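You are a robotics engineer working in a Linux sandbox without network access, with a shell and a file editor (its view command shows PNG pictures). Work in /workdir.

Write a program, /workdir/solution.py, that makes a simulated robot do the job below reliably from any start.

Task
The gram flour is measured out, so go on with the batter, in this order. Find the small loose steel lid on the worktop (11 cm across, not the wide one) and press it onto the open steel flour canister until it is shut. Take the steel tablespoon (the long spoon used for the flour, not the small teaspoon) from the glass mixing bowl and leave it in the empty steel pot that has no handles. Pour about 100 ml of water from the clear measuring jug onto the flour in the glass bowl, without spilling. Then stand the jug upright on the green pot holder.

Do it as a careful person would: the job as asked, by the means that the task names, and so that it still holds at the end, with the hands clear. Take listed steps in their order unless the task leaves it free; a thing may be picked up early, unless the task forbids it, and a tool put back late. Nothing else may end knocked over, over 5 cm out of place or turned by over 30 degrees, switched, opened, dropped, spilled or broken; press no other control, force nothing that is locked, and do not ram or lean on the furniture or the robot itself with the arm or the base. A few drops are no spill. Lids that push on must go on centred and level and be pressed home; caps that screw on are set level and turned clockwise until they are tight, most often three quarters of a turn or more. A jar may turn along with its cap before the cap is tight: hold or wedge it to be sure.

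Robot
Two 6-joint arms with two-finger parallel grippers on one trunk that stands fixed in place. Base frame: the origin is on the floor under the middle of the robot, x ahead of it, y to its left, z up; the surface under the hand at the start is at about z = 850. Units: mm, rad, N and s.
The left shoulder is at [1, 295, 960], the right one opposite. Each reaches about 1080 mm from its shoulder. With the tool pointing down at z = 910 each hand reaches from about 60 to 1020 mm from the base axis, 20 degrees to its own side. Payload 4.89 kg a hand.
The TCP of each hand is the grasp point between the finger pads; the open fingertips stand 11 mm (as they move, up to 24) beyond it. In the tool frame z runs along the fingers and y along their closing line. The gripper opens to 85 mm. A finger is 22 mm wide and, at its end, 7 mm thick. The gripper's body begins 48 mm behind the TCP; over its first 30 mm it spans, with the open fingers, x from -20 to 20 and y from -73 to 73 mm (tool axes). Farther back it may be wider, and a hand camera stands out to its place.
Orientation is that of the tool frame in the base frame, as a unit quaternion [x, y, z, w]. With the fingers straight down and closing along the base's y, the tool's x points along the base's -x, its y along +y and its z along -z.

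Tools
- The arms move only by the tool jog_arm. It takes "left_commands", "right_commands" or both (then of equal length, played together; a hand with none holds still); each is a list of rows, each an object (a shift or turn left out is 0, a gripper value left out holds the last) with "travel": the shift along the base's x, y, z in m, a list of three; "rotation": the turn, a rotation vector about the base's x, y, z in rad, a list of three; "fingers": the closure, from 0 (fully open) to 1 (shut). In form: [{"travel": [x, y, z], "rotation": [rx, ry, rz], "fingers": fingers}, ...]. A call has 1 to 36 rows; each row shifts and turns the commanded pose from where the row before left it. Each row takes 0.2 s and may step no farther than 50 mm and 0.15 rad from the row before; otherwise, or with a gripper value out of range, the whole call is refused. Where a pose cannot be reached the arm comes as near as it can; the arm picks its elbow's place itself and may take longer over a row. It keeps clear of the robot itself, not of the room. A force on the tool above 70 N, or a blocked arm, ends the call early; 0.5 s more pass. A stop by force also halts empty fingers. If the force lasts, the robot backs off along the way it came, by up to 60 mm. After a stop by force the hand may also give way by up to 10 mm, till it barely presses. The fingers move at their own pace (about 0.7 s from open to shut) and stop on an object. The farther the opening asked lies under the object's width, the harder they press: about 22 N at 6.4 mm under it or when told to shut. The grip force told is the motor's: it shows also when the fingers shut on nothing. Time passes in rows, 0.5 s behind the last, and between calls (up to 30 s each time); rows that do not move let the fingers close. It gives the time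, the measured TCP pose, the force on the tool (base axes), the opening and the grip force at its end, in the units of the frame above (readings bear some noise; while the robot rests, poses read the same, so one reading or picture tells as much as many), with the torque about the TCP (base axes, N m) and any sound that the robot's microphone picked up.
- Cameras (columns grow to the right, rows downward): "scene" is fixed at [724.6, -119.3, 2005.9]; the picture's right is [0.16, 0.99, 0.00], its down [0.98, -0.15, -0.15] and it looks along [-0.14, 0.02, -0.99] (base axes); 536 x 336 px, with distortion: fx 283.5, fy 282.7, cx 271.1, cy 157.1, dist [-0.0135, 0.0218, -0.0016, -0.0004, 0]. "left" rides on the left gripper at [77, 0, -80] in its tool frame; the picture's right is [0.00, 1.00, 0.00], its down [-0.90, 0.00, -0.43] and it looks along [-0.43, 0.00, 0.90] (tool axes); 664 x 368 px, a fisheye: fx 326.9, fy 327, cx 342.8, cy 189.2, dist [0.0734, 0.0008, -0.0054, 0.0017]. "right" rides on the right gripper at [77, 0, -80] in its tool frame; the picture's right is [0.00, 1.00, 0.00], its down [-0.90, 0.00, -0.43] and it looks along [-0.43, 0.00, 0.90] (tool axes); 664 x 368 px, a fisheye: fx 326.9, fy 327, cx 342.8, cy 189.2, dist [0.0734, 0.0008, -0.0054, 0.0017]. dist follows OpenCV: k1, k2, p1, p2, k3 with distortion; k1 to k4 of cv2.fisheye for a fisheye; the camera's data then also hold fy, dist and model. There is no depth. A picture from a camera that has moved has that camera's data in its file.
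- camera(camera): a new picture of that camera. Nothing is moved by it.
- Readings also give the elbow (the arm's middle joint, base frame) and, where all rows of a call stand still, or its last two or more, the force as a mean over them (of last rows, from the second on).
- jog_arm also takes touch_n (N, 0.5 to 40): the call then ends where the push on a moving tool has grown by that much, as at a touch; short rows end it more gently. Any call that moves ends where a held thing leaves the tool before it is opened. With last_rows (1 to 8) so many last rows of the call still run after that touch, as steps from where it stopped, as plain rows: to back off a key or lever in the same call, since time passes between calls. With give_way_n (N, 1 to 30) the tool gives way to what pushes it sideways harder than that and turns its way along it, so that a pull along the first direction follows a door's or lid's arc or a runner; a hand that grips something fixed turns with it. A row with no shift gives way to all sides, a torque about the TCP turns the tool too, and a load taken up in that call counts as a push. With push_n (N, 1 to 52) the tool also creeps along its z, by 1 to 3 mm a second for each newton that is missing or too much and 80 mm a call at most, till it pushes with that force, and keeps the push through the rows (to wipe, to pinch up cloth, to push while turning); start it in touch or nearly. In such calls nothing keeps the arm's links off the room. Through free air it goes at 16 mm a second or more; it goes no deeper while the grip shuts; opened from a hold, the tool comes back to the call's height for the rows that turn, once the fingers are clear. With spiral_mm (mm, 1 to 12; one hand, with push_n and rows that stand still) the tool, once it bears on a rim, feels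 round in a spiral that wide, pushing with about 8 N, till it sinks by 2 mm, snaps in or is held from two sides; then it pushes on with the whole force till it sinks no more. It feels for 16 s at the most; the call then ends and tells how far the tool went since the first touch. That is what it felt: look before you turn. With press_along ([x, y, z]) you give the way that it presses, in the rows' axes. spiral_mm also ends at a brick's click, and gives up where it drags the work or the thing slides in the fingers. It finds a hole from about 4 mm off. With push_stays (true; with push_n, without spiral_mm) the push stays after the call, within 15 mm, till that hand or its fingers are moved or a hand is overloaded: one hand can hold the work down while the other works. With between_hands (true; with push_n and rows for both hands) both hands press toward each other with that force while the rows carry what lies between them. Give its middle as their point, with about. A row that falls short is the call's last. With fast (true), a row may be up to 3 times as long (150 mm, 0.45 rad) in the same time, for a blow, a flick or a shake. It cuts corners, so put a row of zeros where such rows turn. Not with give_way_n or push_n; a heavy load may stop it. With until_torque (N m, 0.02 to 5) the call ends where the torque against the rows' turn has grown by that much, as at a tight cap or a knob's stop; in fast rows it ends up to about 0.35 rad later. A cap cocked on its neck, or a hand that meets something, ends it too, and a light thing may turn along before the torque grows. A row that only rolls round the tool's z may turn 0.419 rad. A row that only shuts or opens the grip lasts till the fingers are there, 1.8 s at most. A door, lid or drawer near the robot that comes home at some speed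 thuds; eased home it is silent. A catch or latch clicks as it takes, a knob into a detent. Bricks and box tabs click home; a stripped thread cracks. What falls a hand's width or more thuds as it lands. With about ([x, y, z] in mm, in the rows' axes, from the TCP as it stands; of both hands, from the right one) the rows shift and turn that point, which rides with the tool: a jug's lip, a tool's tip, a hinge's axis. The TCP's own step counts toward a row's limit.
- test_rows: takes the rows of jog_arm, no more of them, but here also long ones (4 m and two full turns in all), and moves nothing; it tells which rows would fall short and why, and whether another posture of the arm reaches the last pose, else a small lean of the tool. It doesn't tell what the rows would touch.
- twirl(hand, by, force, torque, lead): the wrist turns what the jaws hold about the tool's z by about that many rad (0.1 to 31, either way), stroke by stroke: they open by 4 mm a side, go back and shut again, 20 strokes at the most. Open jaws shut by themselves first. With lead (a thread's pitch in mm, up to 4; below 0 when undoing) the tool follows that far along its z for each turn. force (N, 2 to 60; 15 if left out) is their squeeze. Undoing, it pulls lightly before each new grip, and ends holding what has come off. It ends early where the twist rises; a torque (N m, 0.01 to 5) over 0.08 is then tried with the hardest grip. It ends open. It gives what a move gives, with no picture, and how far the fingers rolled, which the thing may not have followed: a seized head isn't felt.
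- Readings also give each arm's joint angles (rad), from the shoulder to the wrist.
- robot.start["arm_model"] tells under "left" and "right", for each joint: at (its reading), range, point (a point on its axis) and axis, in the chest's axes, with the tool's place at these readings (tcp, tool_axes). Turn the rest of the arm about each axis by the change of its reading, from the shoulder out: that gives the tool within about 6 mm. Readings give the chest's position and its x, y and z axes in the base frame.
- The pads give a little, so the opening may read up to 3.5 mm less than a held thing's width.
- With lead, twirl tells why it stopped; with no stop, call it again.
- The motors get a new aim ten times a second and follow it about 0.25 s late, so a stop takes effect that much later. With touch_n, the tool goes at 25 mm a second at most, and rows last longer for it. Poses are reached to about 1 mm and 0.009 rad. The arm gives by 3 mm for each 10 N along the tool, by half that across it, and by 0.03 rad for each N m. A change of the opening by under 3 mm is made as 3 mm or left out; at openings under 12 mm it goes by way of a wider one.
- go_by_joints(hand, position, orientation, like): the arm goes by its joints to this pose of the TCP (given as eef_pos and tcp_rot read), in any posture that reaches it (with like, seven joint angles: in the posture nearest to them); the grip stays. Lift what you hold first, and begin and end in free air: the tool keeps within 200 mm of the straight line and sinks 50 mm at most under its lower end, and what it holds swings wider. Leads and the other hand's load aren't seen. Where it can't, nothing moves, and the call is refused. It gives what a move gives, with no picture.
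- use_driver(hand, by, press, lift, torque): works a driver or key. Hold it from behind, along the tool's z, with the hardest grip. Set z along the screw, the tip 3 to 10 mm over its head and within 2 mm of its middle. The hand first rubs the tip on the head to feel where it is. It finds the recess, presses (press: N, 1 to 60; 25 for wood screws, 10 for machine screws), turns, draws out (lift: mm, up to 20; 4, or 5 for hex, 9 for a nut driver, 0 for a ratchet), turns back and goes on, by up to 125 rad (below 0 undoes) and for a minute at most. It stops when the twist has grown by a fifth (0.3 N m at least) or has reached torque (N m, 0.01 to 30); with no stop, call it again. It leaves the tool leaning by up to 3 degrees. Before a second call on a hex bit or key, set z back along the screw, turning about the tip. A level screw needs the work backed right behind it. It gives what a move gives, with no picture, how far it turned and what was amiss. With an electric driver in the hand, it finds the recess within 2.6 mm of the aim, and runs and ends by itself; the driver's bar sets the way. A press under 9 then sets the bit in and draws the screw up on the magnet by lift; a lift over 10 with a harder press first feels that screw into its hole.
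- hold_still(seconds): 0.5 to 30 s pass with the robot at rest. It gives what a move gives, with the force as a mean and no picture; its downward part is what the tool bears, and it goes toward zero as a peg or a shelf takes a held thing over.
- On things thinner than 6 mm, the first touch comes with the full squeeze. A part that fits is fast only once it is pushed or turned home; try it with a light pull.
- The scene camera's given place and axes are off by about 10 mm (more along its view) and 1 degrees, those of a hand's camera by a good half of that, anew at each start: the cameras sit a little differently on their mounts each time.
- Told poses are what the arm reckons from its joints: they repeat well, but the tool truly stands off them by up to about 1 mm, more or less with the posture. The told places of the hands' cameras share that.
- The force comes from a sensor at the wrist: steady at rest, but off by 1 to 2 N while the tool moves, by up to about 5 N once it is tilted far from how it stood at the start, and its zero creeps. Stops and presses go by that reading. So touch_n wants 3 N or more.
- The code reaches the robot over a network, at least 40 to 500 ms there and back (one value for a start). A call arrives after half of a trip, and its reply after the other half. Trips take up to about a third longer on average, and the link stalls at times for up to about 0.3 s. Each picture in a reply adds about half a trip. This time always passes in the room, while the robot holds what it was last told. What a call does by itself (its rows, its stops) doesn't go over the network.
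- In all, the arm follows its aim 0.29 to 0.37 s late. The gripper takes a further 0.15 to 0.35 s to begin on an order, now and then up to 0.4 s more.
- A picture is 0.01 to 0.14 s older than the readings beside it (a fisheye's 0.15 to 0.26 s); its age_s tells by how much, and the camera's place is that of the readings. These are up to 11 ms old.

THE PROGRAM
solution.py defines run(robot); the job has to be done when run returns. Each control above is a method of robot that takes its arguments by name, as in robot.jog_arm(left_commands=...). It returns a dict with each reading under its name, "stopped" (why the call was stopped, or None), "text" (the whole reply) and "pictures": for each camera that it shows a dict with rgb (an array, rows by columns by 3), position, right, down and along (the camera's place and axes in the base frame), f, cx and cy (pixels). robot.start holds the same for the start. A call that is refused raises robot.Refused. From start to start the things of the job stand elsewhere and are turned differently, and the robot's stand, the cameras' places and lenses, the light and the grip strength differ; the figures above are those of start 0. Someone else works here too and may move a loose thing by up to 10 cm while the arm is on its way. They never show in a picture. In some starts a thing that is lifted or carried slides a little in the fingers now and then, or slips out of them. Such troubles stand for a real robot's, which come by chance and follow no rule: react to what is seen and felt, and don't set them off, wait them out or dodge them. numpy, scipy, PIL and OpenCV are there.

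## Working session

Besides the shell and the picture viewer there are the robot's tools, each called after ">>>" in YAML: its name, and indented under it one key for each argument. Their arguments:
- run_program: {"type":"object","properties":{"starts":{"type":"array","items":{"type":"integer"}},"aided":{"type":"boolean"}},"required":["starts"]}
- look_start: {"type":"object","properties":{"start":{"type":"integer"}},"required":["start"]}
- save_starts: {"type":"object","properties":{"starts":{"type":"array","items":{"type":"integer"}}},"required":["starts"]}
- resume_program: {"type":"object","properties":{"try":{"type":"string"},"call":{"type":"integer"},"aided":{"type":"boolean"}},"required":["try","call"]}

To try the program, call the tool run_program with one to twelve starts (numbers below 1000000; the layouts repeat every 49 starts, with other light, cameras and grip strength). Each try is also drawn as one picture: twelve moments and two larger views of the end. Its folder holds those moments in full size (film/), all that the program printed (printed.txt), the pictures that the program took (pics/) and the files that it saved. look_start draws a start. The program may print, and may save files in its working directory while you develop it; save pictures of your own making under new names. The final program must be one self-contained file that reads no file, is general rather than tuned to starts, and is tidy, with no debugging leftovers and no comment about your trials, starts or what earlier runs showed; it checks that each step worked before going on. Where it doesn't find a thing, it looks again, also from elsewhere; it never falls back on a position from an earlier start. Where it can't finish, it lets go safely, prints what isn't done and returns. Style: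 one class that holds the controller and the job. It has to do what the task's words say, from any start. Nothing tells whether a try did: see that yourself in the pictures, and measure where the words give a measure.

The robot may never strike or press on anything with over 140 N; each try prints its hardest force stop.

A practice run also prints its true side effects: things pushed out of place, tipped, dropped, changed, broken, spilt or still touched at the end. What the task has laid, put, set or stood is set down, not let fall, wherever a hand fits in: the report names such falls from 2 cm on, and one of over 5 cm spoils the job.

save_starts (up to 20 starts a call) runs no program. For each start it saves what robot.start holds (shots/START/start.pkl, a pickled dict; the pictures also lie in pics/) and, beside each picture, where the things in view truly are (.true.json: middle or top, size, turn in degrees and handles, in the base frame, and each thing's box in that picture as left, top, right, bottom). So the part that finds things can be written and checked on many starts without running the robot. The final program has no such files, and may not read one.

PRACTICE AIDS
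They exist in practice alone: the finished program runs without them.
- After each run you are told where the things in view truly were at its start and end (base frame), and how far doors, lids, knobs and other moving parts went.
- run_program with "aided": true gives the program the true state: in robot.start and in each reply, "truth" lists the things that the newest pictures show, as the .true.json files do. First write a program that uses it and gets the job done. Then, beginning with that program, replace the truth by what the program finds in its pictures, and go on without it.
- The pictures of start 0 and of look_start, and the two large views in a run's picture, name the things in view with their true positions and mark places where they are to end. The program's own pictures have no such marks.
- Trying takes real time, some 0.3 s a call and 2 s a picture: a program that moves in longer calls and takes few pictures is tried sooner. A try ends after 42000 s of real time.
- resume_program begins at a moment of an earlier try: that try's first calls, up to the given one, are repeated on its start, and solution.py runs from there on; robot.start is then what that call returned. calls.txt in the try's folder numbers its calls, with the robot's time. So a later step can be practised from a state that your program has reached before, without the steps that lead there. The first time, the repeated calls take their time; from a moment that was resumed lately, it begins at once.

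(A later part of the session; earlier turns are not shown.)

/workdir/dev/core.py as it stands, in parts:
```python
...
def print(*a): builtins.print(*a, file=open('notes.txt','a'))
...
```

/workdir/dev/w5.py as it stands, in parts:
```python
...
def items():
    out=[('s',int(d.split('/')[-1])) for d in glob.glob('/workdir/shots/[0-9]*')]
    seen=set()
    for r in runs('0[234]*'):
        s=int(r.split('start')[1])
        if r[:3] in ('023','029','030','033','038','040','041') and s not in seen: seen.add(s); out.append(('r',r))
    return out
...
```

>>> run_program:
  starts: [701,705,709,713,717,721,725,729,733,737,741,745]

```text
start 701: the program ran to its end; ended at 471 s after 235 calls; force stops 0; side effects: none; picture: runs/046_start701/film.png
truly, at the start (base frame, mm): gram flour canister middle [545.0, 164.0, 912.0], turned 98.0 degrees; steel tablespoon middle [968.0, -117.0, 905.0], turned -152.0 degrees; small steel pot middle [525.0, -35.0, 894.0], turned 100.0 degrees; measuring jug middle [853.0, -292.0, 922.0], turned 0.0 degrees; glass mixing bowl middle [1002.0, -81.0, 890.0], turned -90.0 degrees; pot holder middle [520.0, -277.0, 856.0], turned -9.0 degrees; ladle middle [700.0, -50.0, 894.0], turned -86.0 degrees
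truly, at the end (base frame, mm): gram flour canister middle [554.0, 167.0, 912.0], turned 96.0 degrees; steel tablespoon middle [503.0, -53.0, 904.0], turned -140.0 degrees; small steel pot middle [525.0, -35.0, 894.0], turned 100.0 degrees; measuring jug middle [520.0, -274.0, 933.0], turned 80.0 degrees; glass mixing bowl middle [1002.0, -81.0, 890.0], turned -90.0 degrees; pot holder middle [521.0, -277.0, 856.0], turned -9.0 degrees
truly, parts that move: kitchen scale tare button slides from 0 (shut) to 2 (open) mm: -0 at the start, -0 to -0 on the way, -0 at the end; top brown cabinet drawer slides from 0 (shut) to 575 (open) mm: 0 at the start, 0 to 0 on the way, 0 at the end; big burner knob turns from 0 (shut) to 170 (open) degrees: 0 at the start, 0 to 0 on the way, 0 at the end; pot cupboard drawer slides from 0 (shut) to 575 (open) mm: 0 at the start, 0 to 0 on the way, 0 at the end
Poured about 101 ml.

start 705: the program ran to its end; ended at 465 s after 239 calls; force stops 0; side effects: none; picture: runs/046_start705/film.png
truly, at the start (base frame, mm): gram flour canister middle [401.0, 116.0, 912.0], turned 169.0 degrees; steel tablespoon middle [918.0, -167.0, 905.0], turned -152.0 degrees; small steel pot middle [480.0, -110.0, 894.0], turned -90.0 degrees; measuring jug middle [711.0, -369.0, 922.0], turned 175.0 degrees; glass mixing bowl middle [952.0, -131.0, 890.0], turned -90.0 degrees; pot holder middle [443.0, -342.0, 856.0], turned -17.0 degrees; big burner knob middle [606.0, -640.0, 906.0], turned to 0.0 degrees (shut 0.0, open 170.0); steel kadai pan middle [795.0, -640.0, 1036.0], turned -65.0 degrees; ladle middle [650.0, -100.0, 894.0], turned -86.0 degrees; big burner pan support middle [795.0, -640.0, 964.0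], turned -90.0 degrees; gram flour canister lid middle [490.0, 260.0, 859.0], turned -90.0 degrees
truly, at the end (base frame, mm): gram flour canister middle [395.0, 124.0, 912.0], turned 165.0 degrees; steel tablespoon middle [458.0, -129.0, 904.0], turned -141.0 degrees; small steel pot middle [480.0, -110.0, 894.0], turned -90.0 degrees; measuring jug middle [441.0, -339.0, 933.0], turned 84.0 degrees; glass mixing bowl middle [952.0, -131.0, 890.0], turned -90.0 degrees; pot holder middle [445.0, -341.0, 856.0], turned -17.0 degrees
truly, parts that move: big burner knob turns from 0 (shut) to 170 (open) degrees: 0 at the start, 0 to 0 on the way, 0 at the end; kitchen scale tare button slides from 0 (shut) to 2 (open) mm: -0 at the start, -0 to -0 on the way, -0 at the end; top brown cabinet drawer slides from 0 (shut) to 575 (open) mm: 0 at the start, 0 to 0 on the way, 0 at the end; pot cupboard drawer slides from 0 (shut) to 575 (open) mm: 0 at the start, 0 to 0 on the way, 0 at the end
Poured about 90 ml.

start 709: the program ran to its end; ended at 502 s after 262 calls; force stops 0; side effects: none; picture: runs/046_start709/film.png
truly, at the start (base frame, mm): gram flour canister middle [378.0, 117.0, 912.0], turned 13.0 degrees; steel tablespoon middle [918.0, -167.0, 905.0], turned -152.0 degrees; small steel pot middle [430.0, -123.0, 894.0], turned 168.0 degrees; measuring jug middle [752.0, -361.0, 922.0], turned -168.0 degrees; glass mixing bowl middle [952.0, -131.0, 890.0], turned -90.0 degrees; pot holder middle [433.0, -402.0, 856.0], turned -5.0 degrees; ladle middle [650.0, -100.0, 894.0], turned -86.0 degrees; gram flour canister lid middle [490.0, 260.0, 859.0], turned -90.0 degrees
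truly, at the end (base frame, mm): gram flour canister middle [375.0, 125.0, 912.0], turned 14.0 degrees; steel tablespoon middle [408.0, -141.0, 904.0], turned -139.0 degrees; small steel pot middle [430.0, -123.0, 894.0], turned 169.0 degrees; measuring jug middle [430.0, -399.0, 933.0], turned 100.0 degrees; glass mixing bowl middle [952.0, -131.0, 890.0], turned -90.0 degrees; pot holder middle [435.0, -401.0, 856.0], turned -5.0 degrees
truly, parts that move: kitchen scale tare button slides from 0 (shut) to 2 (open) mm: -0 at the start, -0 to -0 on the way, -0 at the end; top brown cabinet drawer slides from 0 (shut) to 575 (open) mm: 0 at the start, 0 to 0 on the way, 0 at the end; big burner knob turns from 0 (shut) to 170 (open) degrees: 0 at the start, 0 to 0 on the way, 0 at the end; pot cupboard drawer slides from 0 (shut) to 575 (open) mm: 0 at the start, 0 to 0 on the way, 0 at the end
Poured about 109 ml.

start 713: the program ran to its end; ended at 531 s after 234 calls; force stops 0; side effects: none; picture: runs/046_start713/film.png
truly, at the start (base frame, mm): gram flour canister middle [455.0, 70.0, 912.0], turned 5.0 degrees; steel tablespoon middle [868.0, -167.0, 905.0], turned -152.0 degrees; small steel pot middle [385.0, -116.0, 894.0], turned -54.0 degrees; measuring jug middle [907.0, -346.0, 922.0], turned 87.0 degrees; glass mixing bowl middle [902.0, -131.0, 890.0], turned -90.0 degrees; pot holder middle [413.0, -407.0, 856.0], turned -104.0 degrees; ladle middle [600.0, -100.0, 894.0], turned -86.0 degrees; steel kadai pan middle [745.0, -640.0, 1036.0], turned -65.0 degrees; big burner knob middle [556.0, -640.0, 906.0], turned to 0.0 degrees (shut 0.0, open 170.0); big burner pan support middle [745.0, -640.0, 964.0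], turned -90.0 degrees; skimmer middle [931.0, -520.0, 1237.0], turned -175.0 degrees; chopped coriander bowl middle [705.0, -90.0, 868.0], turned -90.0 degrees; gram flour canister lid middle [440.0, 260.0, 859.0], turned -90.0 degrees; pot cupboard drawer middle [570.0, -340.0, 726.0], slid to 0.0 (shut 0.0, open 575.0)
truly, at the end (base frame, mm): gram flour canister middle [448.0, 75.0, 912.0], turned 1.0 degrees; steel tablespoon middle [363.0, -136.0, 904.0], turned -139.0 degrees; small steel pot middle [385.0, -117.0, 894.0], turned -55.0 degrees; measuring jug middle [405.0, -390.0, 933.0], turned 77.0 degrees; glass mixing bowl middle [902.0, -131.0, 890.0], turned -90.0 degrees; pot holder middle [413.0, -407.0, 856.0], turned -104.0 degrees
truly, parts that move: big burner knob turns from 0 (shut) to 170 (open) degrees: 0 at the start, 0 to 0 on the way, 0 at the end; pot cupboard drawer slides from 0 (shut) to 575 (open) mm: 0 at the start, 0 to 0 on the way, 0 at the end; kitchen scale tare button slides from 0 (shut) to 2 (open) mm: -0 at the start, -0 to -0 on the way, -0 at the end
Poured about 101 ml.

start 717: the program ran to its end; ended at 521 s after 261 calls; force stops 0; side effects: none; picture: runs/046_start717/film.png
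truly, at the start (base frame, mm): gram flour canister middle [363.0, 315.0, 912.0], turned -84.0 degrees; steel tablespoon middle [918.0, -67.0, 905.0], turned -152.0 degrees; small steel pot middle [455.0, 117.0, 894.0], turned -114.0 degrees; measuring jug middle [898.0, -259.0, 922.0], turned 167.0 degrees; glass mixing bowl middle [952.0, -31.0, 890.0], turned -90.0 degrees; pot holder middle [451.0, -228.0, 856.0], turned 4.0 degrees; gram flour canister lid middle [490.0, 360.0, 859.0], turned -90.0 degrees; spice box lid middle [695.0, 410.0, 857.0], turned -90.0 degrees; chopped onion bowl middle [750.0, 200.0, 868.0], turned -90.0 degrees; big burner knob middle [606.0, -540.0, 906.0], turned to 0.0 degrees (shut 0.0, open 170.0); ladle middle [650.0, 0.0, 894.0], turned -86.0 degrees; teaspoon middle [500.0, 550.0, 857.0], turned -90.0 degrees; steel kadai pan middle [795.0, -540.0, 1036.0], turned -65.0 degrees; chopped green chilli bowl middle [745.0, 105.0, 868.0], turned -90.0 degrees; kitchen scale tare button middle [632.0, 601.0, 869.0], slid to -0.0 (shut 0.0, open 2.0); big burner pan support middle [795.0, -540.0, 964.0], turned -90.0 degrees
truly, at the end (base frame, mm): gram flour canister middle [358.0, 325.0, 912.0], turned -87.0 degrees; steel tablespoon middle [437.0, 95.0, 904.0], turned -130.0 degrees; small steel pot middle [455.0, 117.0, 894.0], turned -114.0 degrees; measuring jug middle [451.0, -229.0, 933.0], turned 82.0 degrees; glass mixing bowl middle [952.0, -31.0, 890.0], turned -90.0 degrees; pot holder middle [451.0, -228.0, 856.0], turned 4.0 degrees; gram flour canister lid middle [358.0, 325.0, 970.0], turned -95.0 degrees
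truly, parts that move: big burner knob turns from 0 (shut) to 170 (open) degrees: 0 at the start, 0 to 0 on the way, 0 at the end; kitchen scale tare button slides from 0 (shut) to 2 (open) mm: -0 at the start, -0 to -0 on the way, -0 at the end; top brown cabinet drawer slides from 0 (shut) to 575 (open) mm: 0 at the start, 0 to 0 on the way, 0 at the end; pot cupboard drawer slides from 0 (shut) to 575 (open) mm: 0 at the start, 0 to 0 on the way, 0 at the end
Poured about 102 ml.

start 721: the program ran to its end; ended at 421 s after 236 calls; force stops 0; side effects: none; picture: runs/046_start721/film.png
truly, at the start (base frame, mm): gram flour canister middle [373.0, 116.0, 912.0], turned 6.0 degrees; steel tablespoon middle [918.0, -117.0, 905.0], turned -152.0 degrees; small steel pot middle [464.0, -99.0, 894.0], turned 129.0 degrees; measuring jug middle [724.0, -311.0, 922.0], turned -3.0 degrees; glass mixing bowl middle [952.0, -81.0, 890.0], turned -90.0 degrees; pot holder middle [409.0, -348.0, 856.0], turned -171.0 degrees; ladle middle [650.0, -50.0, 894.0], turned -86.0 degrees
truly, at the end (base frame, mm): gram flour canister middle [370.0, 125.0, 912.0], turned 4.0 degrees; steel tablespoon middle [442.0, -118.0, 905.0], turned -140.0 degrees; small steel pot middle [464.0, -99.0, 894.0], turned 128.0 degrees; measuring jug middle [410.0, -324.0, 933.0], turned 83.0 degrees; glass mixing bowl middle [952.0, -81.0, 890.0], turned -90.0 degrees; pot holder middle [408.0, -348.0, 856.0], turned -171.0 degrees
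truly, parts that move: kitchen scale tare button slides from 0 (shut) to 2 (open) mm: -0 at the start, -0 to -0 on the way, -0 at the end; top brown cabinet drawer slides from 0 (shut) to 575 (open) mm: 0 at the start, 0 to 0 on the way, 0 at the end; big burner knob turns from 0 (shut) to 170 (open) degrees: 0 at the start, 0 to 0 on the way, 0 at the end; pot cupboard drawer slides from 0 (shut) to 575 (open) mm: 0 at the start, 0 to 0 on the way, 0 at the end
Poured about 107 ml.

start 725: the program ran to its end; ended at 661 s after 310 calls; force stops 0; side effects: spilled 7 ml or g; something was spilt; picture: runs/046_start725/film.png
truly, at the start (base frame, mm): gram flour canister middle [617.0, 224.0, 912.0], turned 88.0 degrees; steel tablespoon middle [918.0, -67.0, 905.0], turned -152.0 degrees; small steel pot middle [418.0, 20.0, 894.0], turned -82.0 degrees; measuring jug middle [765.0, -215.0, 922.0], turned -125.0 degrees; glass mixing bowl middle [952.0, -31.0, 890.0], turned -90.0 degrees; pot holder middle [426.0, -264.0, 856.0], turned -159.0 degrees; gram flour canister lid middle [490.0, 360.0, 859.0], turned -90.0 degrees; spice box lid middle [695.0, 410.0, 857.0], turned -90.0 degrees; chopped onion bowl middle [750.0, 200.0, 868.0], turned -90.0 degrees; chopped green chilli bowl middle [745.0, 105.0, 868.0], turned -90.0 degrees; teaspoon middle [500.0, 550.0, 857.0], turned -90.0 degrees; kitchen scale tare button middle [632.0, 601.0, 869.0], slid to -0.0 (shut 0.0, open 2.0)
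truly, at the end (base frame, mm): gram flour canister middle [619.0, 232.0, 912.0], turned 89.0 degrees; steel tablespoon middle [399.0, -1.0, 904.0], turned -134.0 degrees; small steel pot middle [418.0, 20.0, 894.0], turned -82.0 degrees; measuring jug middle [424.0, -239.0, 933.0], turned 78.0 degrees; glass mixing bowl middle [952.0, -31.0, 890.0], turned -90.0 degrees; pot holder middle [425.0, -264.0, 856.0], turned -158.0 degrees; gram flour canister lid middle [619.0, 232.0, 970.0], turned -91.0 degrees
truly, parts that move: kitchen scale tare button slides from 0 (shut) to 2 (open) mm: -0 at the start, -0 to -0 on the way, -0 at the end; big burner knob turns from 0 (shut) to 170 (open) degrees: 0 at the start, 0 to 0 on the way, 0 at the end; pot cupboard drawer slides from 0 (shut) to 575 (open) mm: 0 at the start, 0 to 0 on the way, 0 at the end
Poured about 100 ml.

start 729: the program ran to its end; ended at 635 s after 304 calls; force stops 0; side effects: none; picture: runs/046_start729/film.png
truly, at the start (base frame, mm): gram flour canister middle [467.0, 153.0, 912.0], turned -24.0 degrees; steel tablespoon middle [868.0, -117.0, 905.0], turned -152.0 degrees; small steel pot middle [383.0, -43.0, 894.0], turned 89.0 degrees; measuring jug middle [729.0, -293.0, 922.0], turned 3.0 degrees; glass mixing bowl middle [902.0, -81.0, 890.0], turned -90.0 degrees; pot holder middle [404.0, -375.0, 856.0], turned -121.0 degrees; ladle middle [600.0, -50.0, 894.0], turned -86.0 degrees; gram flour canister lid middle [440.0, 310.0, 859.0], turned -90.0 degrees; chopped onion bowl middle [700.0, 150.0, 868.0], turned -90.0 degrees; chopped coriander bowl middle [705.0, -40.0, 868.0], turned -90.0 degrees; spice box lid middle [645.0, 360.0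, 857.0], turned -90.0 degrees; chopped green chilli bowl middle [695.0, 55.0, 868.0], turned -90.0 degrees; teaspoon middle [450.0, 500.0, 857.0], turned -90.0 degrees
truly, at the end (base frame, mm): gram flour canister middle [475.0, 156.0, 912.0], turned -23.0 degrees; steel tablespoon middle [365.0, -65.0, 904.0], turned -130.0 degrees; small steel pot middle [383.0, -43.0, 894.0], turned 89.0 degrees; measuring jug middle [398.0, -340.0, 932.0], turned 80.0 degrees; glass mixing bowl middle [902.0, -81.0, 890.0], turned -90.0 degrees; pot holder middle [405.0, -376.0, 856.0], turned -121.0 degrees; gram flour canister lid middle [475.0, 156.0, 970.0], turned -91.0 degrees
truly, parts that move: kitchen scale tare button slides from 0 (shut) to 2 (open) mm: -0 at the start, -0 to -0 on the way, -0 at the end; top brown cabinet drawer slides from 0 (shut) to 575 (open) mm: 0 at the start, 0 to 0 on the way, 0 at the end; second brown cabinet drawer slides from 0 (shut) to 575 (open) mm: 0 at the start, 0 to 0 on the way, 0 at the end; big burner knob turns from 0 (shut) to 170 (open) degrees: 0 at the start, 0 to 0 on the way, 0 at the end; pot cupboard drawer slides from 0 (shut) to 575 (open) mm: 0 at the start, 0 to 0 on the way, 0 at the end
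Poured about 101 ml.

start 733: the program ran to its end; ended at 459 s after 235 calls; force stops 0; side effects: none; picture: runs/046_start733/film.png
truly, at the start (base frame, mm): gram flour canister middle [499.0, 132.0, 912.0], turned -90.0 degrees; steel tablespoon middle [968.0, -167.0, 905.0], turned -152.0 degrees; small steel pot middle [529.0, -63.0, 894.0], turned 65.0 degrees; measuring jug middle [905.0, -335.0, 922.0], turned -2.0 degrees; glass mixing bowl middle [1002.0, -131.0, 890.0], turned -90.0 degrees; pot holder middle [539.0, -420.0, 856.0], turned 87.0 degrees; ladle middle [700.0, -100.0, 894.0], turned -86.0 degrees; gram flour canister lid middle [540.0, 260.0, 859.0], turned -90.0 degrees
truly, at the end (base frame, mm): gram flour canister middle [491.0, 137.0, 912.0], turned -88.0 degrees; steel tablespoon middle [506.0, -81.0, 905.0], turned -141.0 degrees; small steel pot middle [529.0, -63.0, 894.0], turned 65.0 degrees; measuring jug middle [553.0, -406.0, 933.0], turned 78.0 degrees; glass mixing bowl middle [1002.0, -131.0, 890.0], turned -90.0 degrees; pot holder middle [538.0, -419.0, 856.0], turned 87.0 degrees
truly, parts that move: kitchen scale tare button slides from 0 (shut) to 2 (open) mm: -0 at the start, -0 to -0 on the way, -0 at the end; top brown cabinet drawer slides from 0 (shut) to 575 (open) mm: 0 at the start, 0 to 0 on the way, 0 at the end; big burner knob turns from 0 (shut) to 170 (open) degrees: 0 at the start, 0 to 0 on the way, 0 at the end; pot cupboard drawer slides from 0 (shut) to 575 (open) mm: 0 at the start, 0 to 0 on the way, 0 at the end
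Poured about 97 ml.

start 737: the program ran to its end; ended at 579 s after 291 calls; force stops 0; side effects: none; picture: runs/046_start737/film.png
truly, at the start (base frame, mm): gram flour canister middle [502.0, 66.0, 912.0], turned -92.0 degrees; steel tablespoon middle [918.0, -167.0, 905.0], turned -152.0 degrees; small steel pot middle [442.0, -174.0, 894.0], turned 176.0 degrees; measuring jug middle [765.0, -315.0, 922.0], turned -125.0 degrees; glass mixing bowl middle [952.0, -131.0, 890.0], turned -90.0 degrees; pot holder middle [464.0, -391.0, 856.0], turned -81.0 degrees; gram flour canister lid middle [490.0, 260.0, 859.0], turned -90.0 degrees
truly, at the end (base frame, mm): gram flour canister middle [494.0, 72.0, 912.0], turned -91.0 degrees; steel tablespoon middle [418.0, -190.0, 904.0], turned -150.0 degrees; small steel pot middle [442.0, -174.0, 894.0], turned 176.0 degrees; measuring jug middle [456.0, -380.0, 933.0], turned 79.0 degrees; glass mixing bowl middle [952.0, -131.0, 890.0], turned -90.0 degrees; pot holder middle [465.0, -391.0, 856.0], turned -81.0 degrees
truly, parts that move: kitchen scale tare button slides from 0 (shut) to 2 (open) mm: -0 at the start, -0 to -0 on the way, -0 at the end; big burner knob turns from 0 (shut) to 170 (open) degrees: 0 at the start, 0 to 0 on the way, 0 at the end; pot cupboard drawer slides from 0 (shut) to 575 (open) mm: 0 at the start, 0 to 0 on the way, 0 at the end
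Poured about 102 ml.

start 741: the program ran to its end; ended at 461 s after 237 calls; force stops 0; side effects: none; picture: runs/046_start741/film.png
truly, at the start (base frame, mm): gram flour canister middle [422.0, 172.0, 912.0], turned 6.0 degrees; steel tablespoon middle [868.0, -117.0, 905.0], turned -152.0 degrees; small steel pot middle [420.0, -103.0, 894.0], turned -176.0 degrees; measuring jug middle [821.0, -301.0, 922.0], turned -14.0 degrees; glass mixing bowl middle [902.0, -81.0, 890.0], turned -90.0 degrees; pot holder middle [378.0, -385.0, 856.0], turned 137.0 degrees; ladle middle [600.0, -50.0, 894.0], turned -86.0 degrees; gram flour canister lid middle [440.0, 310.0, 859.0], turned -90.0 degrees; chopped onion bowl middle [700.0, 150.0, 868.0], turned -90.0 degrees; chopped green chilli bowl middle [695.0, 55.0, 868.0], turned -90.0 degrees
truly, at the end (base frame, mm): gram flour canister middle [414.0, 174.0, 912.0], turned 4.0 degrees; steel tablespoon middle [398.0, -123.0, 905.0], turned -141.0 degrees; small steel pot middle [420.0, -103.0, 894.0], turned -175.0 degrees; measuring jug middle [389.0, -346.0, 933.0], turned 80.0 degrees; glass mixing bowl middle [902.0, -81.0, 890.0], turned -90.0 degrees; pot holder middle [377.0, -385.0, 856.0], turned 137.0 degrees; gram flour canister lid middle [414.0, 174.0, 970.0], turned -87.0 degrees
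truly, parts that move: kitchen scale tare button slides from 0 (shut) to 2 (open) mm: -0 at the start, -0 to -0 on the way, -0 at the end; top brown cabinet drawer slides from 0 (shut) to 575 (open) mm: 0 at the start, 0 to 0 on the way, 0 at the end; second brown cabinet drawer slides from 0 (shut) to 575 (open) mm: 0 at the start, 0 to 0 on the way, 0 at the end; big burner knob turns from 0 (shut) to 170 (open) degrees: 0 at the start, 0 to 0 on the way, 0 at the end; pot cupboard drawer slides from 0 (shut) to 575 (open) mm: 0 at the start, 0 to 0 on the way, 0 at the end
Poured about 102 ml.

start 745: the program ran to its end; ended at 483 s after 240 calls; force stops 0; side effects: none; picture: runs/046_start745/film.png
truly, at the start (base frame, mm): gram flour canister middle [498.0, 166.0, 912.0], turned -96.0 degrees; steel tablespoon middle [918.0, -117.0, 905.0], turned -152.0 degrees; small steel pot middle [493.0, -42.0, 894.0], turned 5.0 degrees; measuring jug middle [750.0, -306.0, 922.0], turned 162.0 degrees; glass mixing bowl middle [952.0, -81.0, 890.0], turned -90.0 degrees; pot holder middle [455.0, -289.0, 856.0], turned 27.0 degrees; gram flour canister lid middle [490.0, 310.0, 859.0], turned -90.0 degrees; ladle middle [650.0, -50.0, 894.0], turned -86.0 degrees; spice box lid middle [695.0, 360.0, 857.0], turned -90.0 degrees; teaspoon middle [500.0, 500.0, 857.0], turned -90.0 degrees; chopped onion bowl middle [750.0, 150.0, 868.0], turned -90.0 degrees; chopped green chilli bowl middle [745.0, 55.0, 868.0], turned -90.0 degrees; kitchen scale tare button middle [632.0, 550.0, 869.0], slid to -0.0 (shut 0.0, open 2.0)
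truly, at the end (base frame, mm): gram flour canister middle [505.0, 168.0, 912.0], turned -94.0 degrees; steel tablespoon middle [472.0, -59.0, 904.0], turned -140.0 degrees; small steel pot middle [494.0, -41.0, 894.0], turned 5.0 degrees; measuring jug middle [461.0, -285.0, 933.0], turned 83.0 degrees; glass mixing bowl middle [952.0, -81.0, 890.0], turned -90.0 degrees; pot holder middle [456.0, -289.0, 856.0], turned 27.0 degrees; gram flour canister lid middle [505.0, 168.0, 970.0], turned -91.0 degrees
truly, parts that move: kitchen scale tare button slides from 0 (shut) to 2 (open) mm: -0 at the start, -0 to -0 on the way, -0 at the end; big burner knob turns from 0 (shut) to 170 (open) degrees: 0 at the start, 0 to 0 on the way, 0 at the end
Poured about 97 ml.
```

```bash
cd /workdir/runs; ls 046_start725; wc -l 046_start725/calls.txt; sed -n 1,5p 046_start725/calls.txt | cut -c1-200; for s in 701 705 709 713 717 721 725 729 733 737 741 745; do echo "== $s snap:$(grep -c -i snap 046_start$s/calls.txt)"; grep -i -E "left the tool|thud|short|blocked" 046_start$s/calls.txt | cut -c1-200; done
```

```text
calls.txt
film
film.png
pics
printed.txt
solution.py
310 046_start725/calls.txt
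1 2.9 s jog_arm
2 3.3 s camera
3 8.0 s jog_arm
4 8.4 s camera
5 10.3 s jog_arm
== 701 snap:0
== 705 snap:0
== 709 snap:0
== 713 snap:0
== 717 snap:0
== 721 snap:0
== 725 snap:0
== 729 snap:0
== 733 snap:0
== 737 snap:0
== 741 snap:0
== 745 snap:0
```

View /workdir/runs/046_start725/film.png

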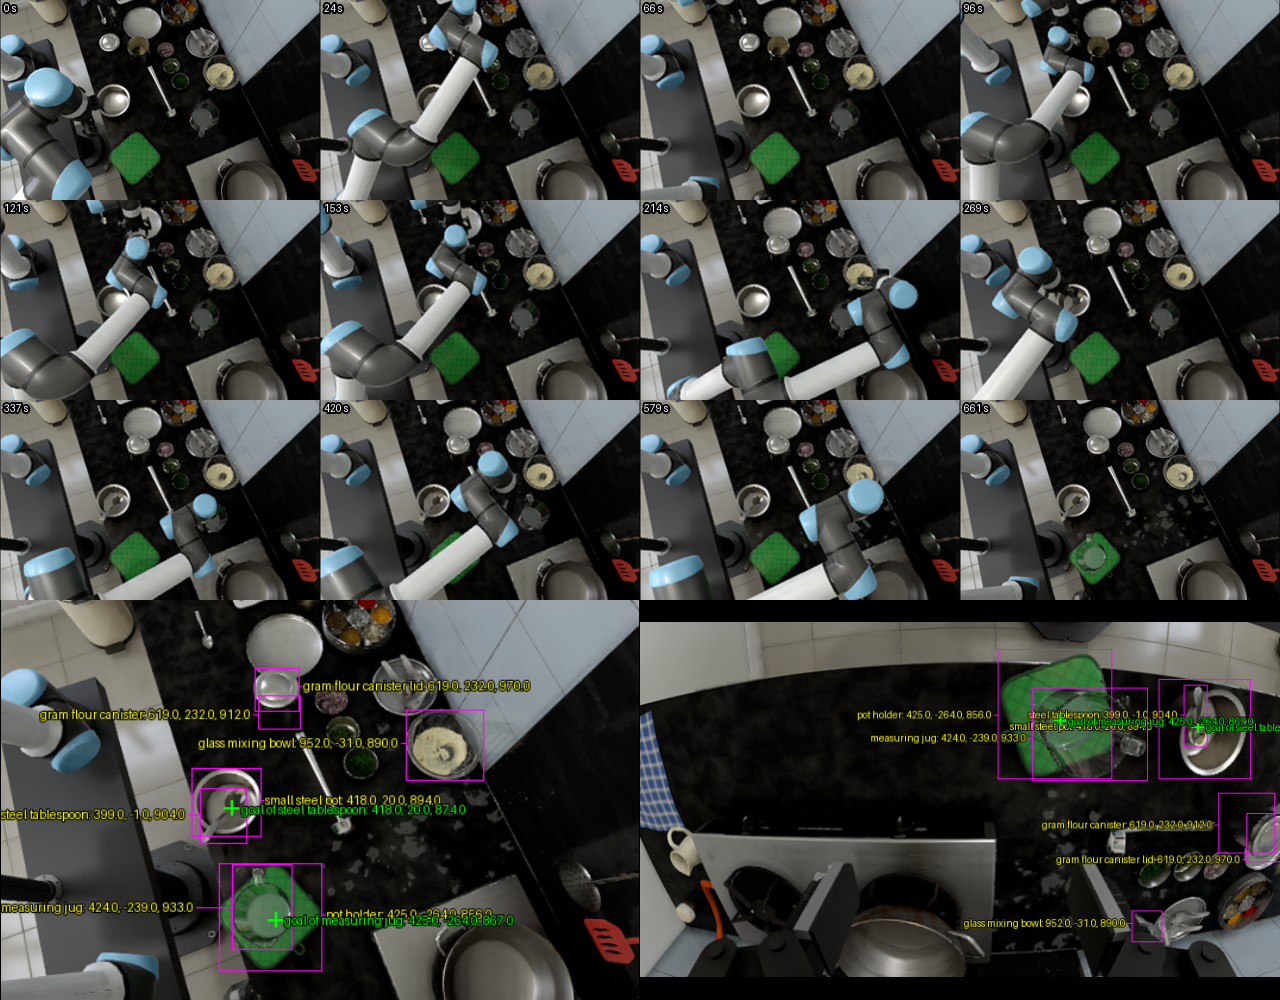

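```bash
cd /workdir/runs/046_start725; awk '$2>325{printf "%s:%s%s ",$1,$2,($4=="camera"?"C":"")}' calls.txt; echo; ls pics | grep png | tail -42 | tr '\n' ' '; python3 - <<'E'
import sys,glob,cv2,numpy as np
fs=sorted(glob.glob('pics/*.png'),key=lambda f:int(f.split('/')[-1].split('_')[0]))
fs=fs[-38:-8]; ims=[]
for f in fs:
    im=cv2.resize(cv2.imread(f),(300,166),interpolation=cv2.INTER_AREA); im=(255*(im/255.)**0.7).astype(np.uint8)
    cv2.putText(im,f[5:-4],(3,14),0,0.5,(0,255,255),1); ims.append(im)
cv2.imwrite('/tmp/a.png',np.vstack([np.hstack(ims[i:i+5]) for i in range(0,30,5)]))
E
```

```text
162:328.2 163:329.9 164:333.3 165:334.8 166:337.1 167:339.8 168:343.1 169:343.5C 170:345.4 171:345.8C 172:346.4C 173:348.7 174:349.1C 175:352.4 176:352.8C 177:356.1 178:357.9 179:359.4 180:359.7C 181:363.9 182:366.1 183:370.3 184:377.5 185:384.3 186:392.5 187:396.3 188:397.8 189:399.9 190:402.5 191:404.8 192:405.1C 193:407.1 194:407.4C 195:410.3 196:410.6C 197:412.6 198:412.9C 199:413.6C 200:415.9 201:416.3C 202:419.7 203:420.0C 204:423.3 205:425.1 206:426.5 207:426.8C 208:431.0 209:433.2 210:436.4 211:438.6 212:439.9 213:442.1 214:442.4C 215:444.3 216:444.7C 217:447.5 218:447.9C 219:449.9 220:450.2C 221:452.6 222:452.9C 223:453.6C 224:455.8 225:456.2C 226:459.6 227:459.9C 228:463.2 229:465.0 230:466.4 231:466.7C 232:471.0 233:473.1 234:475.1 235:483.3 236:486.1 237:489.1 238:490.5 239:492.5 240:495.1 241:497.2 242:497.5C 243:499.4 244:499.7C 245:500.4C 246:502.6 247:503.0C 248:506.4 249:506.7C 250:510.0 251:511.8 252:513.2 253:513.5C 254:517.7 255:520.2 256:524.4 257:531.5 258:531.9C 259:534.1 260:536.8 261:544.9 262:548.7 263:551.1 264:553.0 265:555.0 266:561.8 267:564.2 268:568.6 269:570.1 270:572.0 271:574.7 272:577.0 273:577.4C 274:579.3 275:579.7C 276:580.4C 277:582.7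 278:583.0C 279:586.5 280:586.8C 281:590.8 282:591.1C 283:593.0 284:593.3C 285:598.6 286:600.5 287:601.8 288:602.1C 289:606.3 290:608.5 291:613.1 292:621.4 293:623.1 294:626.9 295:627.3C 296:631.4 297:634.2 298:638.6 299:640.2 300:642.3 301:644.9 302:649.9 303:650.3C 304:652.2 305:652.5C 306:655.0 307:655.3C 308:657.3 309:657.6C 310:660.4 
206_right.png 207_right.png 209_right.png 211_right.png 216_right.png 230_right.png 232_right.png 234_right.png 236_right.png 237_right.png 239_right.png 242_right.png 246_right.png 254_right.png 256_right.png 258_right.png 260_right.png 262_right.png 263_right.png 265_right.png 267_right.png 272_right.png 284_right.png 286_right.png 287_right.png 289_right.png 291_right.png 295_right.png 301_right.png 317_right.png 320_right.png 321_right.png 323_right.png 325_right.png 327_right.png 329_right.png 333_right.png 341_left.png 350_right.png 352_right.png 354_right.png 356_right.png 
```

View /tmp/a.png

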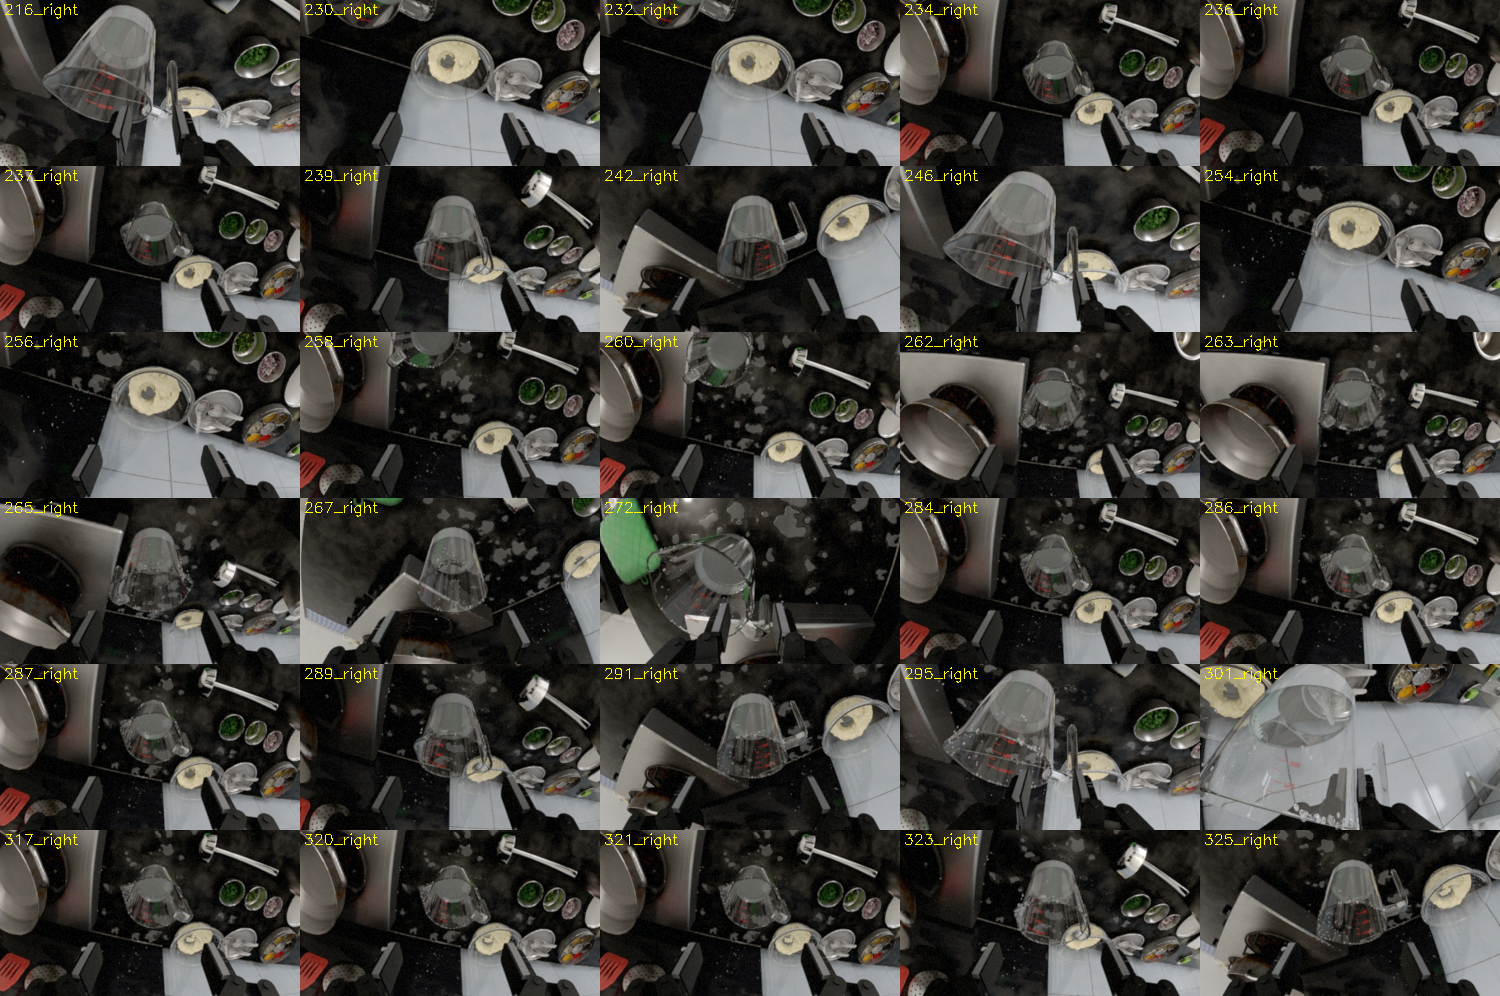

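```bash
cd /workdir/runs; for s in 709 717 729 737; do echo "== $s"; awk '$1>150{printf "%s:%d%s ",$1,$2,($4=="camera"?"C":"")}' 046_start$s/calls.txt; echo; done; python3 - <<'E'
import sys,glob,cv2,numpy as np
rows=[]
for s,(a,b) in {709:(-30,-6),717:(-30,-6),729:(-40,-4),737:(-36,-6)}.items():
    fs=sorted(glob.glob(f'046_start{s}/pics/*.png'),key=lambda f:int(f.split('/')[-1].split('_')[0]))
    print(s,len(fs),' '.join(f.split('/')[-1].split('.')[0].replace('_right','').replace('_left','L').replace('_scene','S') for f in fs))
print(701,len(glob.glob('046_start701/pics/*.png')),' '.join(f.split('/')[-1].split('.')[0].replace('_right','').replace('_left','L').replace('_scene','S') for f in sorted(glob.glob('046_start701/pics/*.png'),key=lambda f:int(f.split('/')[-1].split('_')[0]))))
E
```

```text
== 709
151:268C 152:271 153:271C 154:275 155:277 156:278 157:278C 158:282 159:285 160:286 161:294 162:297 163:300 164:301 165:303 166:305 167:309 168:309C 169:311 170:311C 171:312C 172:314 173:314C 174:317 175:317C 176:321 177:323 178:324 179:324C 180:328 181:330 182:333 183:335 184:336 185:338 186:339C 187:340 188:340C 189:343 190:343C 191:345 192:345C 193:346C 194:348 195:348C 196:351 197:351C 198:355 199:357 200:358 201:358C 202:362 203:364 204:368 205:375 206:376C 207:378 208:380 209:388 210:391 211:393 212:394 213:396 214:403 215:411 216:412 217:413 218:416 219:418 220:420 221:421C 222:422 223:423C 224:425 225:425C 226:427 227:427C 228:428C 229:430 230:430C 231:433 232:434C 233:437 234:437C 235:439 236:439C 237:444 238:445 239:447 240:447C 241:451 242:453 243:457 244:466 245:468 246:472 247:472C 248:476 249:479 250:483 251:485 252:487 253:489 254:493 255:493C 256:495 257:495C 258:497 259:498C 260:499 261:500C 262:502 
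== 717
151:270C 152:273 153:273C 154:276 155:278 156:279 157:279C 158:283 159:285 160:287 161:295 162:298 163:299 164:301 165:304 166:309 167:309C 168:311 169:311C 170:312C 171:314 172:314C 173:317 174:317C 175:321 176:322 177:323 178:324C 179:328 180:330 181:334 182:341 183:348 184:356 185:359 186:361 187:363 188:365 189:367 190:368C 191:369 192:370C 193:372 194:372C 195:374 196:374C 197:375C 198:377 199:377C 200:380 201:380C 202:384 203:385 204:387 205:387C 206:391 207:393 208:397 209:404 210:404C 211:406 212:409 213:417 214:419 215:421 216:423 217:425 218:431 219:433 220:438 221:439 222:441 223:444 224:446 225:446C 226:448 227:448C 228:449C 229:451 230:451C 231:454 232:454C 233:458 234:458C 235:460 236:460C 237:465 238:467 239:468 240:468C 241:472 242:474 243:479 244:487 245:488 246:492 247:492C 248:496 249:499 250:503 251:504 252:507 253:512 254:512C 255:513 256:514C 257:516 258:516C 259:518 260:518C 261:521 
== 729
151:284 152:284C 153:287 154:288C 155:290 156:292 157:293 158:293C 159:298 160:300 161:303 162:310 163:312 164:313 165:316 166:318 167:320 168:320C 169:322 170:322C 171:323C 172:325 173:325C 174:328 175:329C 176:332 177:334 178:335 179:336C 180:340 181:342 182:346 183:354 184:354C 185:356 186:358 187:361 188:363 189:370 190:378 191:381 192:382 193:385 194:387 195:389 196:390C 197:392 198:392C 199:395 200:395C 201:397 202:397C 203:398C 204:400 205:400C 206:403 207:404C 208:407 209:409 210:410 211:411C 212:415 213:417 214:421 215:428 216:428C 217:430 218:433 219:441 220:443 221:445 222:447 223:449 224:455 225:464 226:465 227:466 228:468 229:471 230:474 231:474C 232:476 233:476C 234:479 235:479C 236:481 237:481C 238:481C 239:484 240:484C 241:487 242:487C 243:491 244:493 245:494 246:494C 247:498 248:500 249:504 250:512 251:512C 252:514 253:517 254:525 255:527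 256:529 257:531 258:533 259:540 260:542 261:546 262:547 263:549 264:552 265:554 266:555C 267:556 268:557C 269:557C 270:559 271:560C 272:563 273:563C 274:567 275:567C 276:569 277:569C 278:574 279:576 280:578 281:578C 282:582 283:584 284:589 285:597 286:599 287:603 288:603C 289:607 290:609 291:612 292:615 293:616 294:618 295:621 296:625 297:626C 298:627 299:628C 300:630 301:630C 302:632 303:632C 304:635 
== 737
151:271C 152:274 153:274C 154:278 155:280 156:281 157:282C 158:286 159:288 160:289 161:298 162:303 163:306 164:307 165:309 166:312 167:316 168:316C 169:318 170:318C 171:319C 172:321 173:321C 174:324 175:324C 176:328 177:329 178:330 179:331C 180:335 181:337 182:341 183:348 184:354 185:362 186:366 187:367 188:369 189:371 190:373 191:374C 192:375 193:376C 194:378 195:379C 196:380 197:381C 198:381C 199:383 200:383C 201:386 202:387C 203:390 204:392 205:393 206:393C 207:397 208:399 209:403 210:409 211:410 212:412 213:414 214:416 215:416C 216:418 217:418C 218:421 219:421C 220:423 221:423C 222:424C 223:425 224:426C 225:429 226:429C 227:432 228:434 229:435 230:436C 231:440 232:442 233:446 234:452 235:453C 236:455 237:457 238:465 239:468 240:470 241:472 242:474 243:480 244:488 245:489 246:491 247:493 248:495 249:497 250:497C 251:499 252:499C 253:502 254:502C 255:504 256:504C 257:505C 258:507 259:507C 260:510 261:511C 262:514 263:514C 264:516 265:516C 266:521 267:523 268:524 269:524C 270:528 271:530 272:535 273:543 274:545 275:549 276:549C 277:554 278:556 279:560 280:561 281:563 282:565 283:570 284:570C 285:572 286:572C 287:574 288:574C 289:576 290:576C 291:579 
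709 83 000S 000L 000 002S 004 007 009 012 014 017 021L 023L 026L 029L 031L 034L 037L 039L 041L 044L 050L 055L 056 070L 071 075L 076 099L 100 120 122 124 126 129 131 132 134 136 141 153 158L 163 166 168 170 172 174 177 179 180 182 184 189 201 204 205 207 209 213 221 223 225 227 229 231 233 237 243 260 262 264 266 267 269 272 274 276 280 288L 297 299 301 303
717 81 000S 000L 000 002S 004 007 009 012 014 017 021L 023L 026L 028L 031L 033L 036L 038L 040L 043L 049L 054L 055 069L 070 074L 075 098L 099 119 121 123 126 128 130 131 133 136 140 152 157L 162 165 167 169 171 173 176 178 179 181 183 188 199 202 203 205 207 211 226 228 230 232 233 235 237 241 247 264 266 267 269 271 274 276 280 288L 296 298 300 302
729 91 000S 000L 000 002S 004 007 009 012 014 017 021L 023L 026L 029L 031L 034L 037L 039L 041L 044L 050L 055L 056 072L 073 077L 078 101L 102 121 124 126 128 131 133 134 136 138 143 155 160L 165 168 170 172 174 176 179 181 182 184 186 190 202 204 205 207 209 214 220 233 235 237 239 240 243 245 249 255 272 274 276 278 279 281 283 288 293 310 312 313 315 317 319 321 325 333L 343 345 347 349
737 91 000S 000L 000 002S 004 007 009 012 014 017 021L 024L 026L 029L 031L 034L 037L 039L 041L 044L 050L 055L 056 070L 071 075L 076 099L 100 120 122 124 127 129 131 132 134 137 141 153 158L 163 165 168 170 172 174 177 179 180 182 184 189 202 204 205 207 209 213 228 230 232 234 235 237 239 243 253 255 258 260 261 263 265 269 275 292 294 296 298 299 301 303 305 307 312 320L 328 330 332 334
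701 73 000S 000L 000 002S 004 007 009 012 014 017 021L 024L 026L 029L 031L 034L 037L 039L 041L 044L 050L 055L 056 071L 072 077L 078 101L 102 121 124 126 128 130 133 134 136 138 143 154 159L 165 167 169 172 174 176 178 180 181 183 186 190 202 204 205 207 209 214 220 237 239 240 242 244 246 248 253 260L 269 271 273 275
```

```bash
cd /workdir; cp solution.py dev/final_046.py; cat > solution.py <<'E'
def run(robot):
    s = robot.start
    print(s["time_s"], s.get("stopped"), s["right_eef_pos"], s["right_gripper_width"], [l for l in s.get("text", "").split("\n") if "heard" in l])
E
```

```text
(no output)
```

>>> resume_program:
  try: "046_start725"
  call: 210

```text
start 725: the program ran to its end; ended at 437 s after 0 calls; force stops 0; side effects: spilled 5 ml or g; something was spilt; picture: runs/047_start725/film.png
truly, at the start (base frame, mm): gram flour canister middle [617.0, 224.0, 912.0], turned 88.0 degrees; steel tablespoon middle [918.0, -67.0, 905.0], turned -152.0 degrees; small steel pot middle [418.0, 20.0, 894.0], turned -82.0 degrees; measuring jug middle [765.0, -215.0, 922.0], turned -125.0 degrees; glass mixing bowl middle [952.0, -31.0, 890.0], turned -90.0 degrees; pot holder middle [426.0, -264.0, 856.0], turned -159.0 degrees; gram flour canister lid middle [490.0, 360.0, 859.0], turned -90.0 degrees; spice box lid middle [695.0, 410.0, 857.0], turned -90.0 degrees; chopped onion bowl middle [750.0, 200.0, 868.0], turned -90.0 degrees; chopped green chilli bowl middle [745.0, 105.0, 868.0], turned -90.0 degrees; teaspoon middle [500.0, 550.0, 857.0], turned -90.0 degrees; kitchen scale tare button middle [632.0, 601.0, 869.0], slid to -0.0 (shut 0.0, open 2.0)
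truly, at the end (base frame, mm): gram flour canister middle [619.0, 232.0, 912.0], turned 89.0 degrees; steel tablespoon middle [399.0, -1.0, 904.0], turned -134.0 degrees; small steel pot middle [418.0, 20.0, 894.0], turned -82.0 degrees; measuring jug middle [841.0, -185.0, 929.0], turned -65.0 degrees; glass mixing bowl middle [952.0, -31.0, 890.0], turned -90.0 degrees; pot holder middle [426.0, -264.0, 856.0], turned -159.0 degrees; ladle middle [650.0, 0.0, 894.0], turned -86.0 degrees; chopped coriander bowl middle [755.0, 10.0, 868.0], turned -90.0 degrees; chopped green chilli bowl middle [745.0, 105.0, 868.0], turned -90.0 degrees; skimmer middle [981.0, -420.0, 1237.0], turned -175.0 degrees; steel kadai pan middle [795.0, -540.0, 1036.0], turned -65.0 degrees; used soup spoon middle [979.0, 133.0, 869.0], turned 24.0 degrees; big burner pan support middle [795.0, -540.0, 964.0], turned -90.0 degrees; chopped onion bowl middle [750.0, 200.0, 868.0], turned -90.0 degrees; small steel plate middle [952.0, 174.0, 860.0], turned -90.0 degrees; soup spoon middle [935.0, 200.0, 869.0], turned 104.0 degrees
truly, parts that move: kitchen scale tare button slides from 0 (shut) to 2 (open) mm: -0 at the start, -0 to -0 on the way, -0 at the end; top brown cabinet drawer slides from 0 (shut) to 575 (open) mm: 0 at the start, 0 to 0 on the way, 0 at the end; second brown cabinet drawer slides from 0 (shut) to 575 (open) mm: 0 at the start, 0 to 0 on the way, 0 at the end; big burner knob turns from 0 (shut) to 170 (open) degrees: 0 at the start, 0 to 0 on the way, 0 at the end; pot cupboard drawer slides from 0 (shut) to 575 (open) mm: 0 at the start, 0 to 0 on the way, 0 at the end
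436.4 stopped in row 12 (right hand): the held thing left the tool; the commanded pose is now the measured one [796.7, -159.8, 1060.4] 0.0 []
```

>>> resume_program:
  try: "046_start709"
  call: 182

```text
start 709: the program ran to its end; ended at 333 s after 0 calls; force stops 0; side effects: none; picture: runs/048_start709/film.png
truly, at the start (base frame, mm): gram flour canister middle [378.0, 117.0, 912.0], turned 13.0 degrees; steel tablespoon middle [918.0, -167.0, 905.0], turned -152.0 degrees; small steel pot middle [430.0, -123.0, 894.0], turned 168.0 degrees; measuring jug middle [752.0, -361.0, 922.0], turned -168.0 degrees; glass mixing bowl middle [952.0, -131.0, 890.0], turned -90.0 degrees; pot holder middle [433.0, -402.0, 856.0], turned -5.0 degrees; ladle middle [650.0, -100.0, 894.0], turned -86.0 degrees; gram flour canister lid middle [490.0, 260.0, 859.0], turned -90.0 degrees
truly, at the end (base frame, mm): gram flour canister middle [375.0, 125.0, 912.0], turned 14.0 degrees; steel tablespoon middle [408.0, -141.0, 904.0], turned -139.0 degrees; small steel pot middle [430.0, -123.0, 894.0], turned 169.0 degrees; measuring jug middle [809.0, -301.0, 922.0], turned 88.0 degrees; glass mixing bowl middle [952.0, -131.0, 890.0], turned -90.0 degrees; pot holder middle [433.0, -402.0, 856.0], turned -5.0 degrees; ladle middle [650.0, -100.0, 894.0], turned -86.0 degrees; chopped coriander bowl middle [755.0, -90.0, 868.0], turned -90.0 degrees; chopped green chilli bowl middle [745.0, 5.0, 868.0], turned -90.0 degrees; skimmer middle [981.0, -520.0, 1237.0], turned -175.0 degrees; steel kadai pan middle [795.0, -640.0, 1036.0], turned -65.0 degrees; pot cupboard drawer middle [620.0, -340.0, 726.0], slid to 0.0 (shut 0.0, open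 575.0); big burner pan support middle [795.0, -640.0, 964.0], turned -90.0 degrees; used soup spoon middle [979.0, 33.0, 869.0], turned 24.0 degrees; chopped onion bowl middle [750.0, 100.0, 868.0], turned -90.0 degrees; small steel plate middle [952.0, 74.0, 860.0], turned -90.0 degrees
truly, parts that move: kitchen scale tare button slides from 0 (shut) to 2 (open) mm: -0 at the start, -0 to -0 on the way, -0 at the end; top brown cabinet drawer slides from 0 (shut) to 575 (open) mm: 0 at the start, 0 to 0 on the way, 0 at the end; second brown cabinet drawer slides from 0 (shut) to 575 (open) mm: 0 at the start, 0 to 0 on the way, 0 at the end; big burner knob turns from 0 (shut) to 170 (open) degrees: 0 at the start, 0 to 0 on the way, 0 at the end; pot cupboard drawer slides from 0 (shut) to 575 (open) mm: 0 at the start, 0 to 0 on the way, 0 at the end
333.4 stopped in row 12 (right hand): the held thing left the tool; the commanded pose is now the measured one [784.0, -265.8, 1059.6] 0.0 []
```

```bash
cd /workdir; cp dev/final_046.py solution.py; md5sum solution.py runs/046_start701/solution.py; python3 - <<'E'
import glob,cv2,numpy as np
ims=[]
for s in range(701,746,4):
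    im=cv2.imread(sorted(glob.glob(f'runs/046_start{s}/film/*.png'))[-1])
    hsv=cv2.cvtColor(im,cv2.COLOR_BGR2HSV); g=cv2.blur(((hsv[...,0]>45)&(hsv[...,0]<80)&(hsv[...,1]>110)&(hsv[...,2]>50)).astype(np.float32),(41,41))
    y,x=np.unravel_index(g.argmax(),g.shape); h,w=im.shape[:2]; cx,cy=int(0.55*x+0.45*w/2),int(0.55*y+0.45*h/2)
    cw,ch=int(w*.62),int(h*.85); x0,y0=np.clip(cx-cw//2,0,w-cw),np.clip(cy-ch//2,0,h-ch)
    c=cv2.resize(im[y0:y0+ch,x0:x0+cw],(440,378),interpolation=cv2.INTER_CUBIC); cv2.putText(c,str(s),(4,20),0,0.7,(0,255,255),2); ims.append(c)
cv2.imwrite('/tmp/a.png',np.vstack([np.hstack(ims[i:i+4]) for i in range(0,12,4)]))
E
```

```text
d419d2351ae3af18e61763f9ea46d150  solution.py
d419d2351ae3af18e61763f9ea46d150  runs/046_start701/solution.py
```

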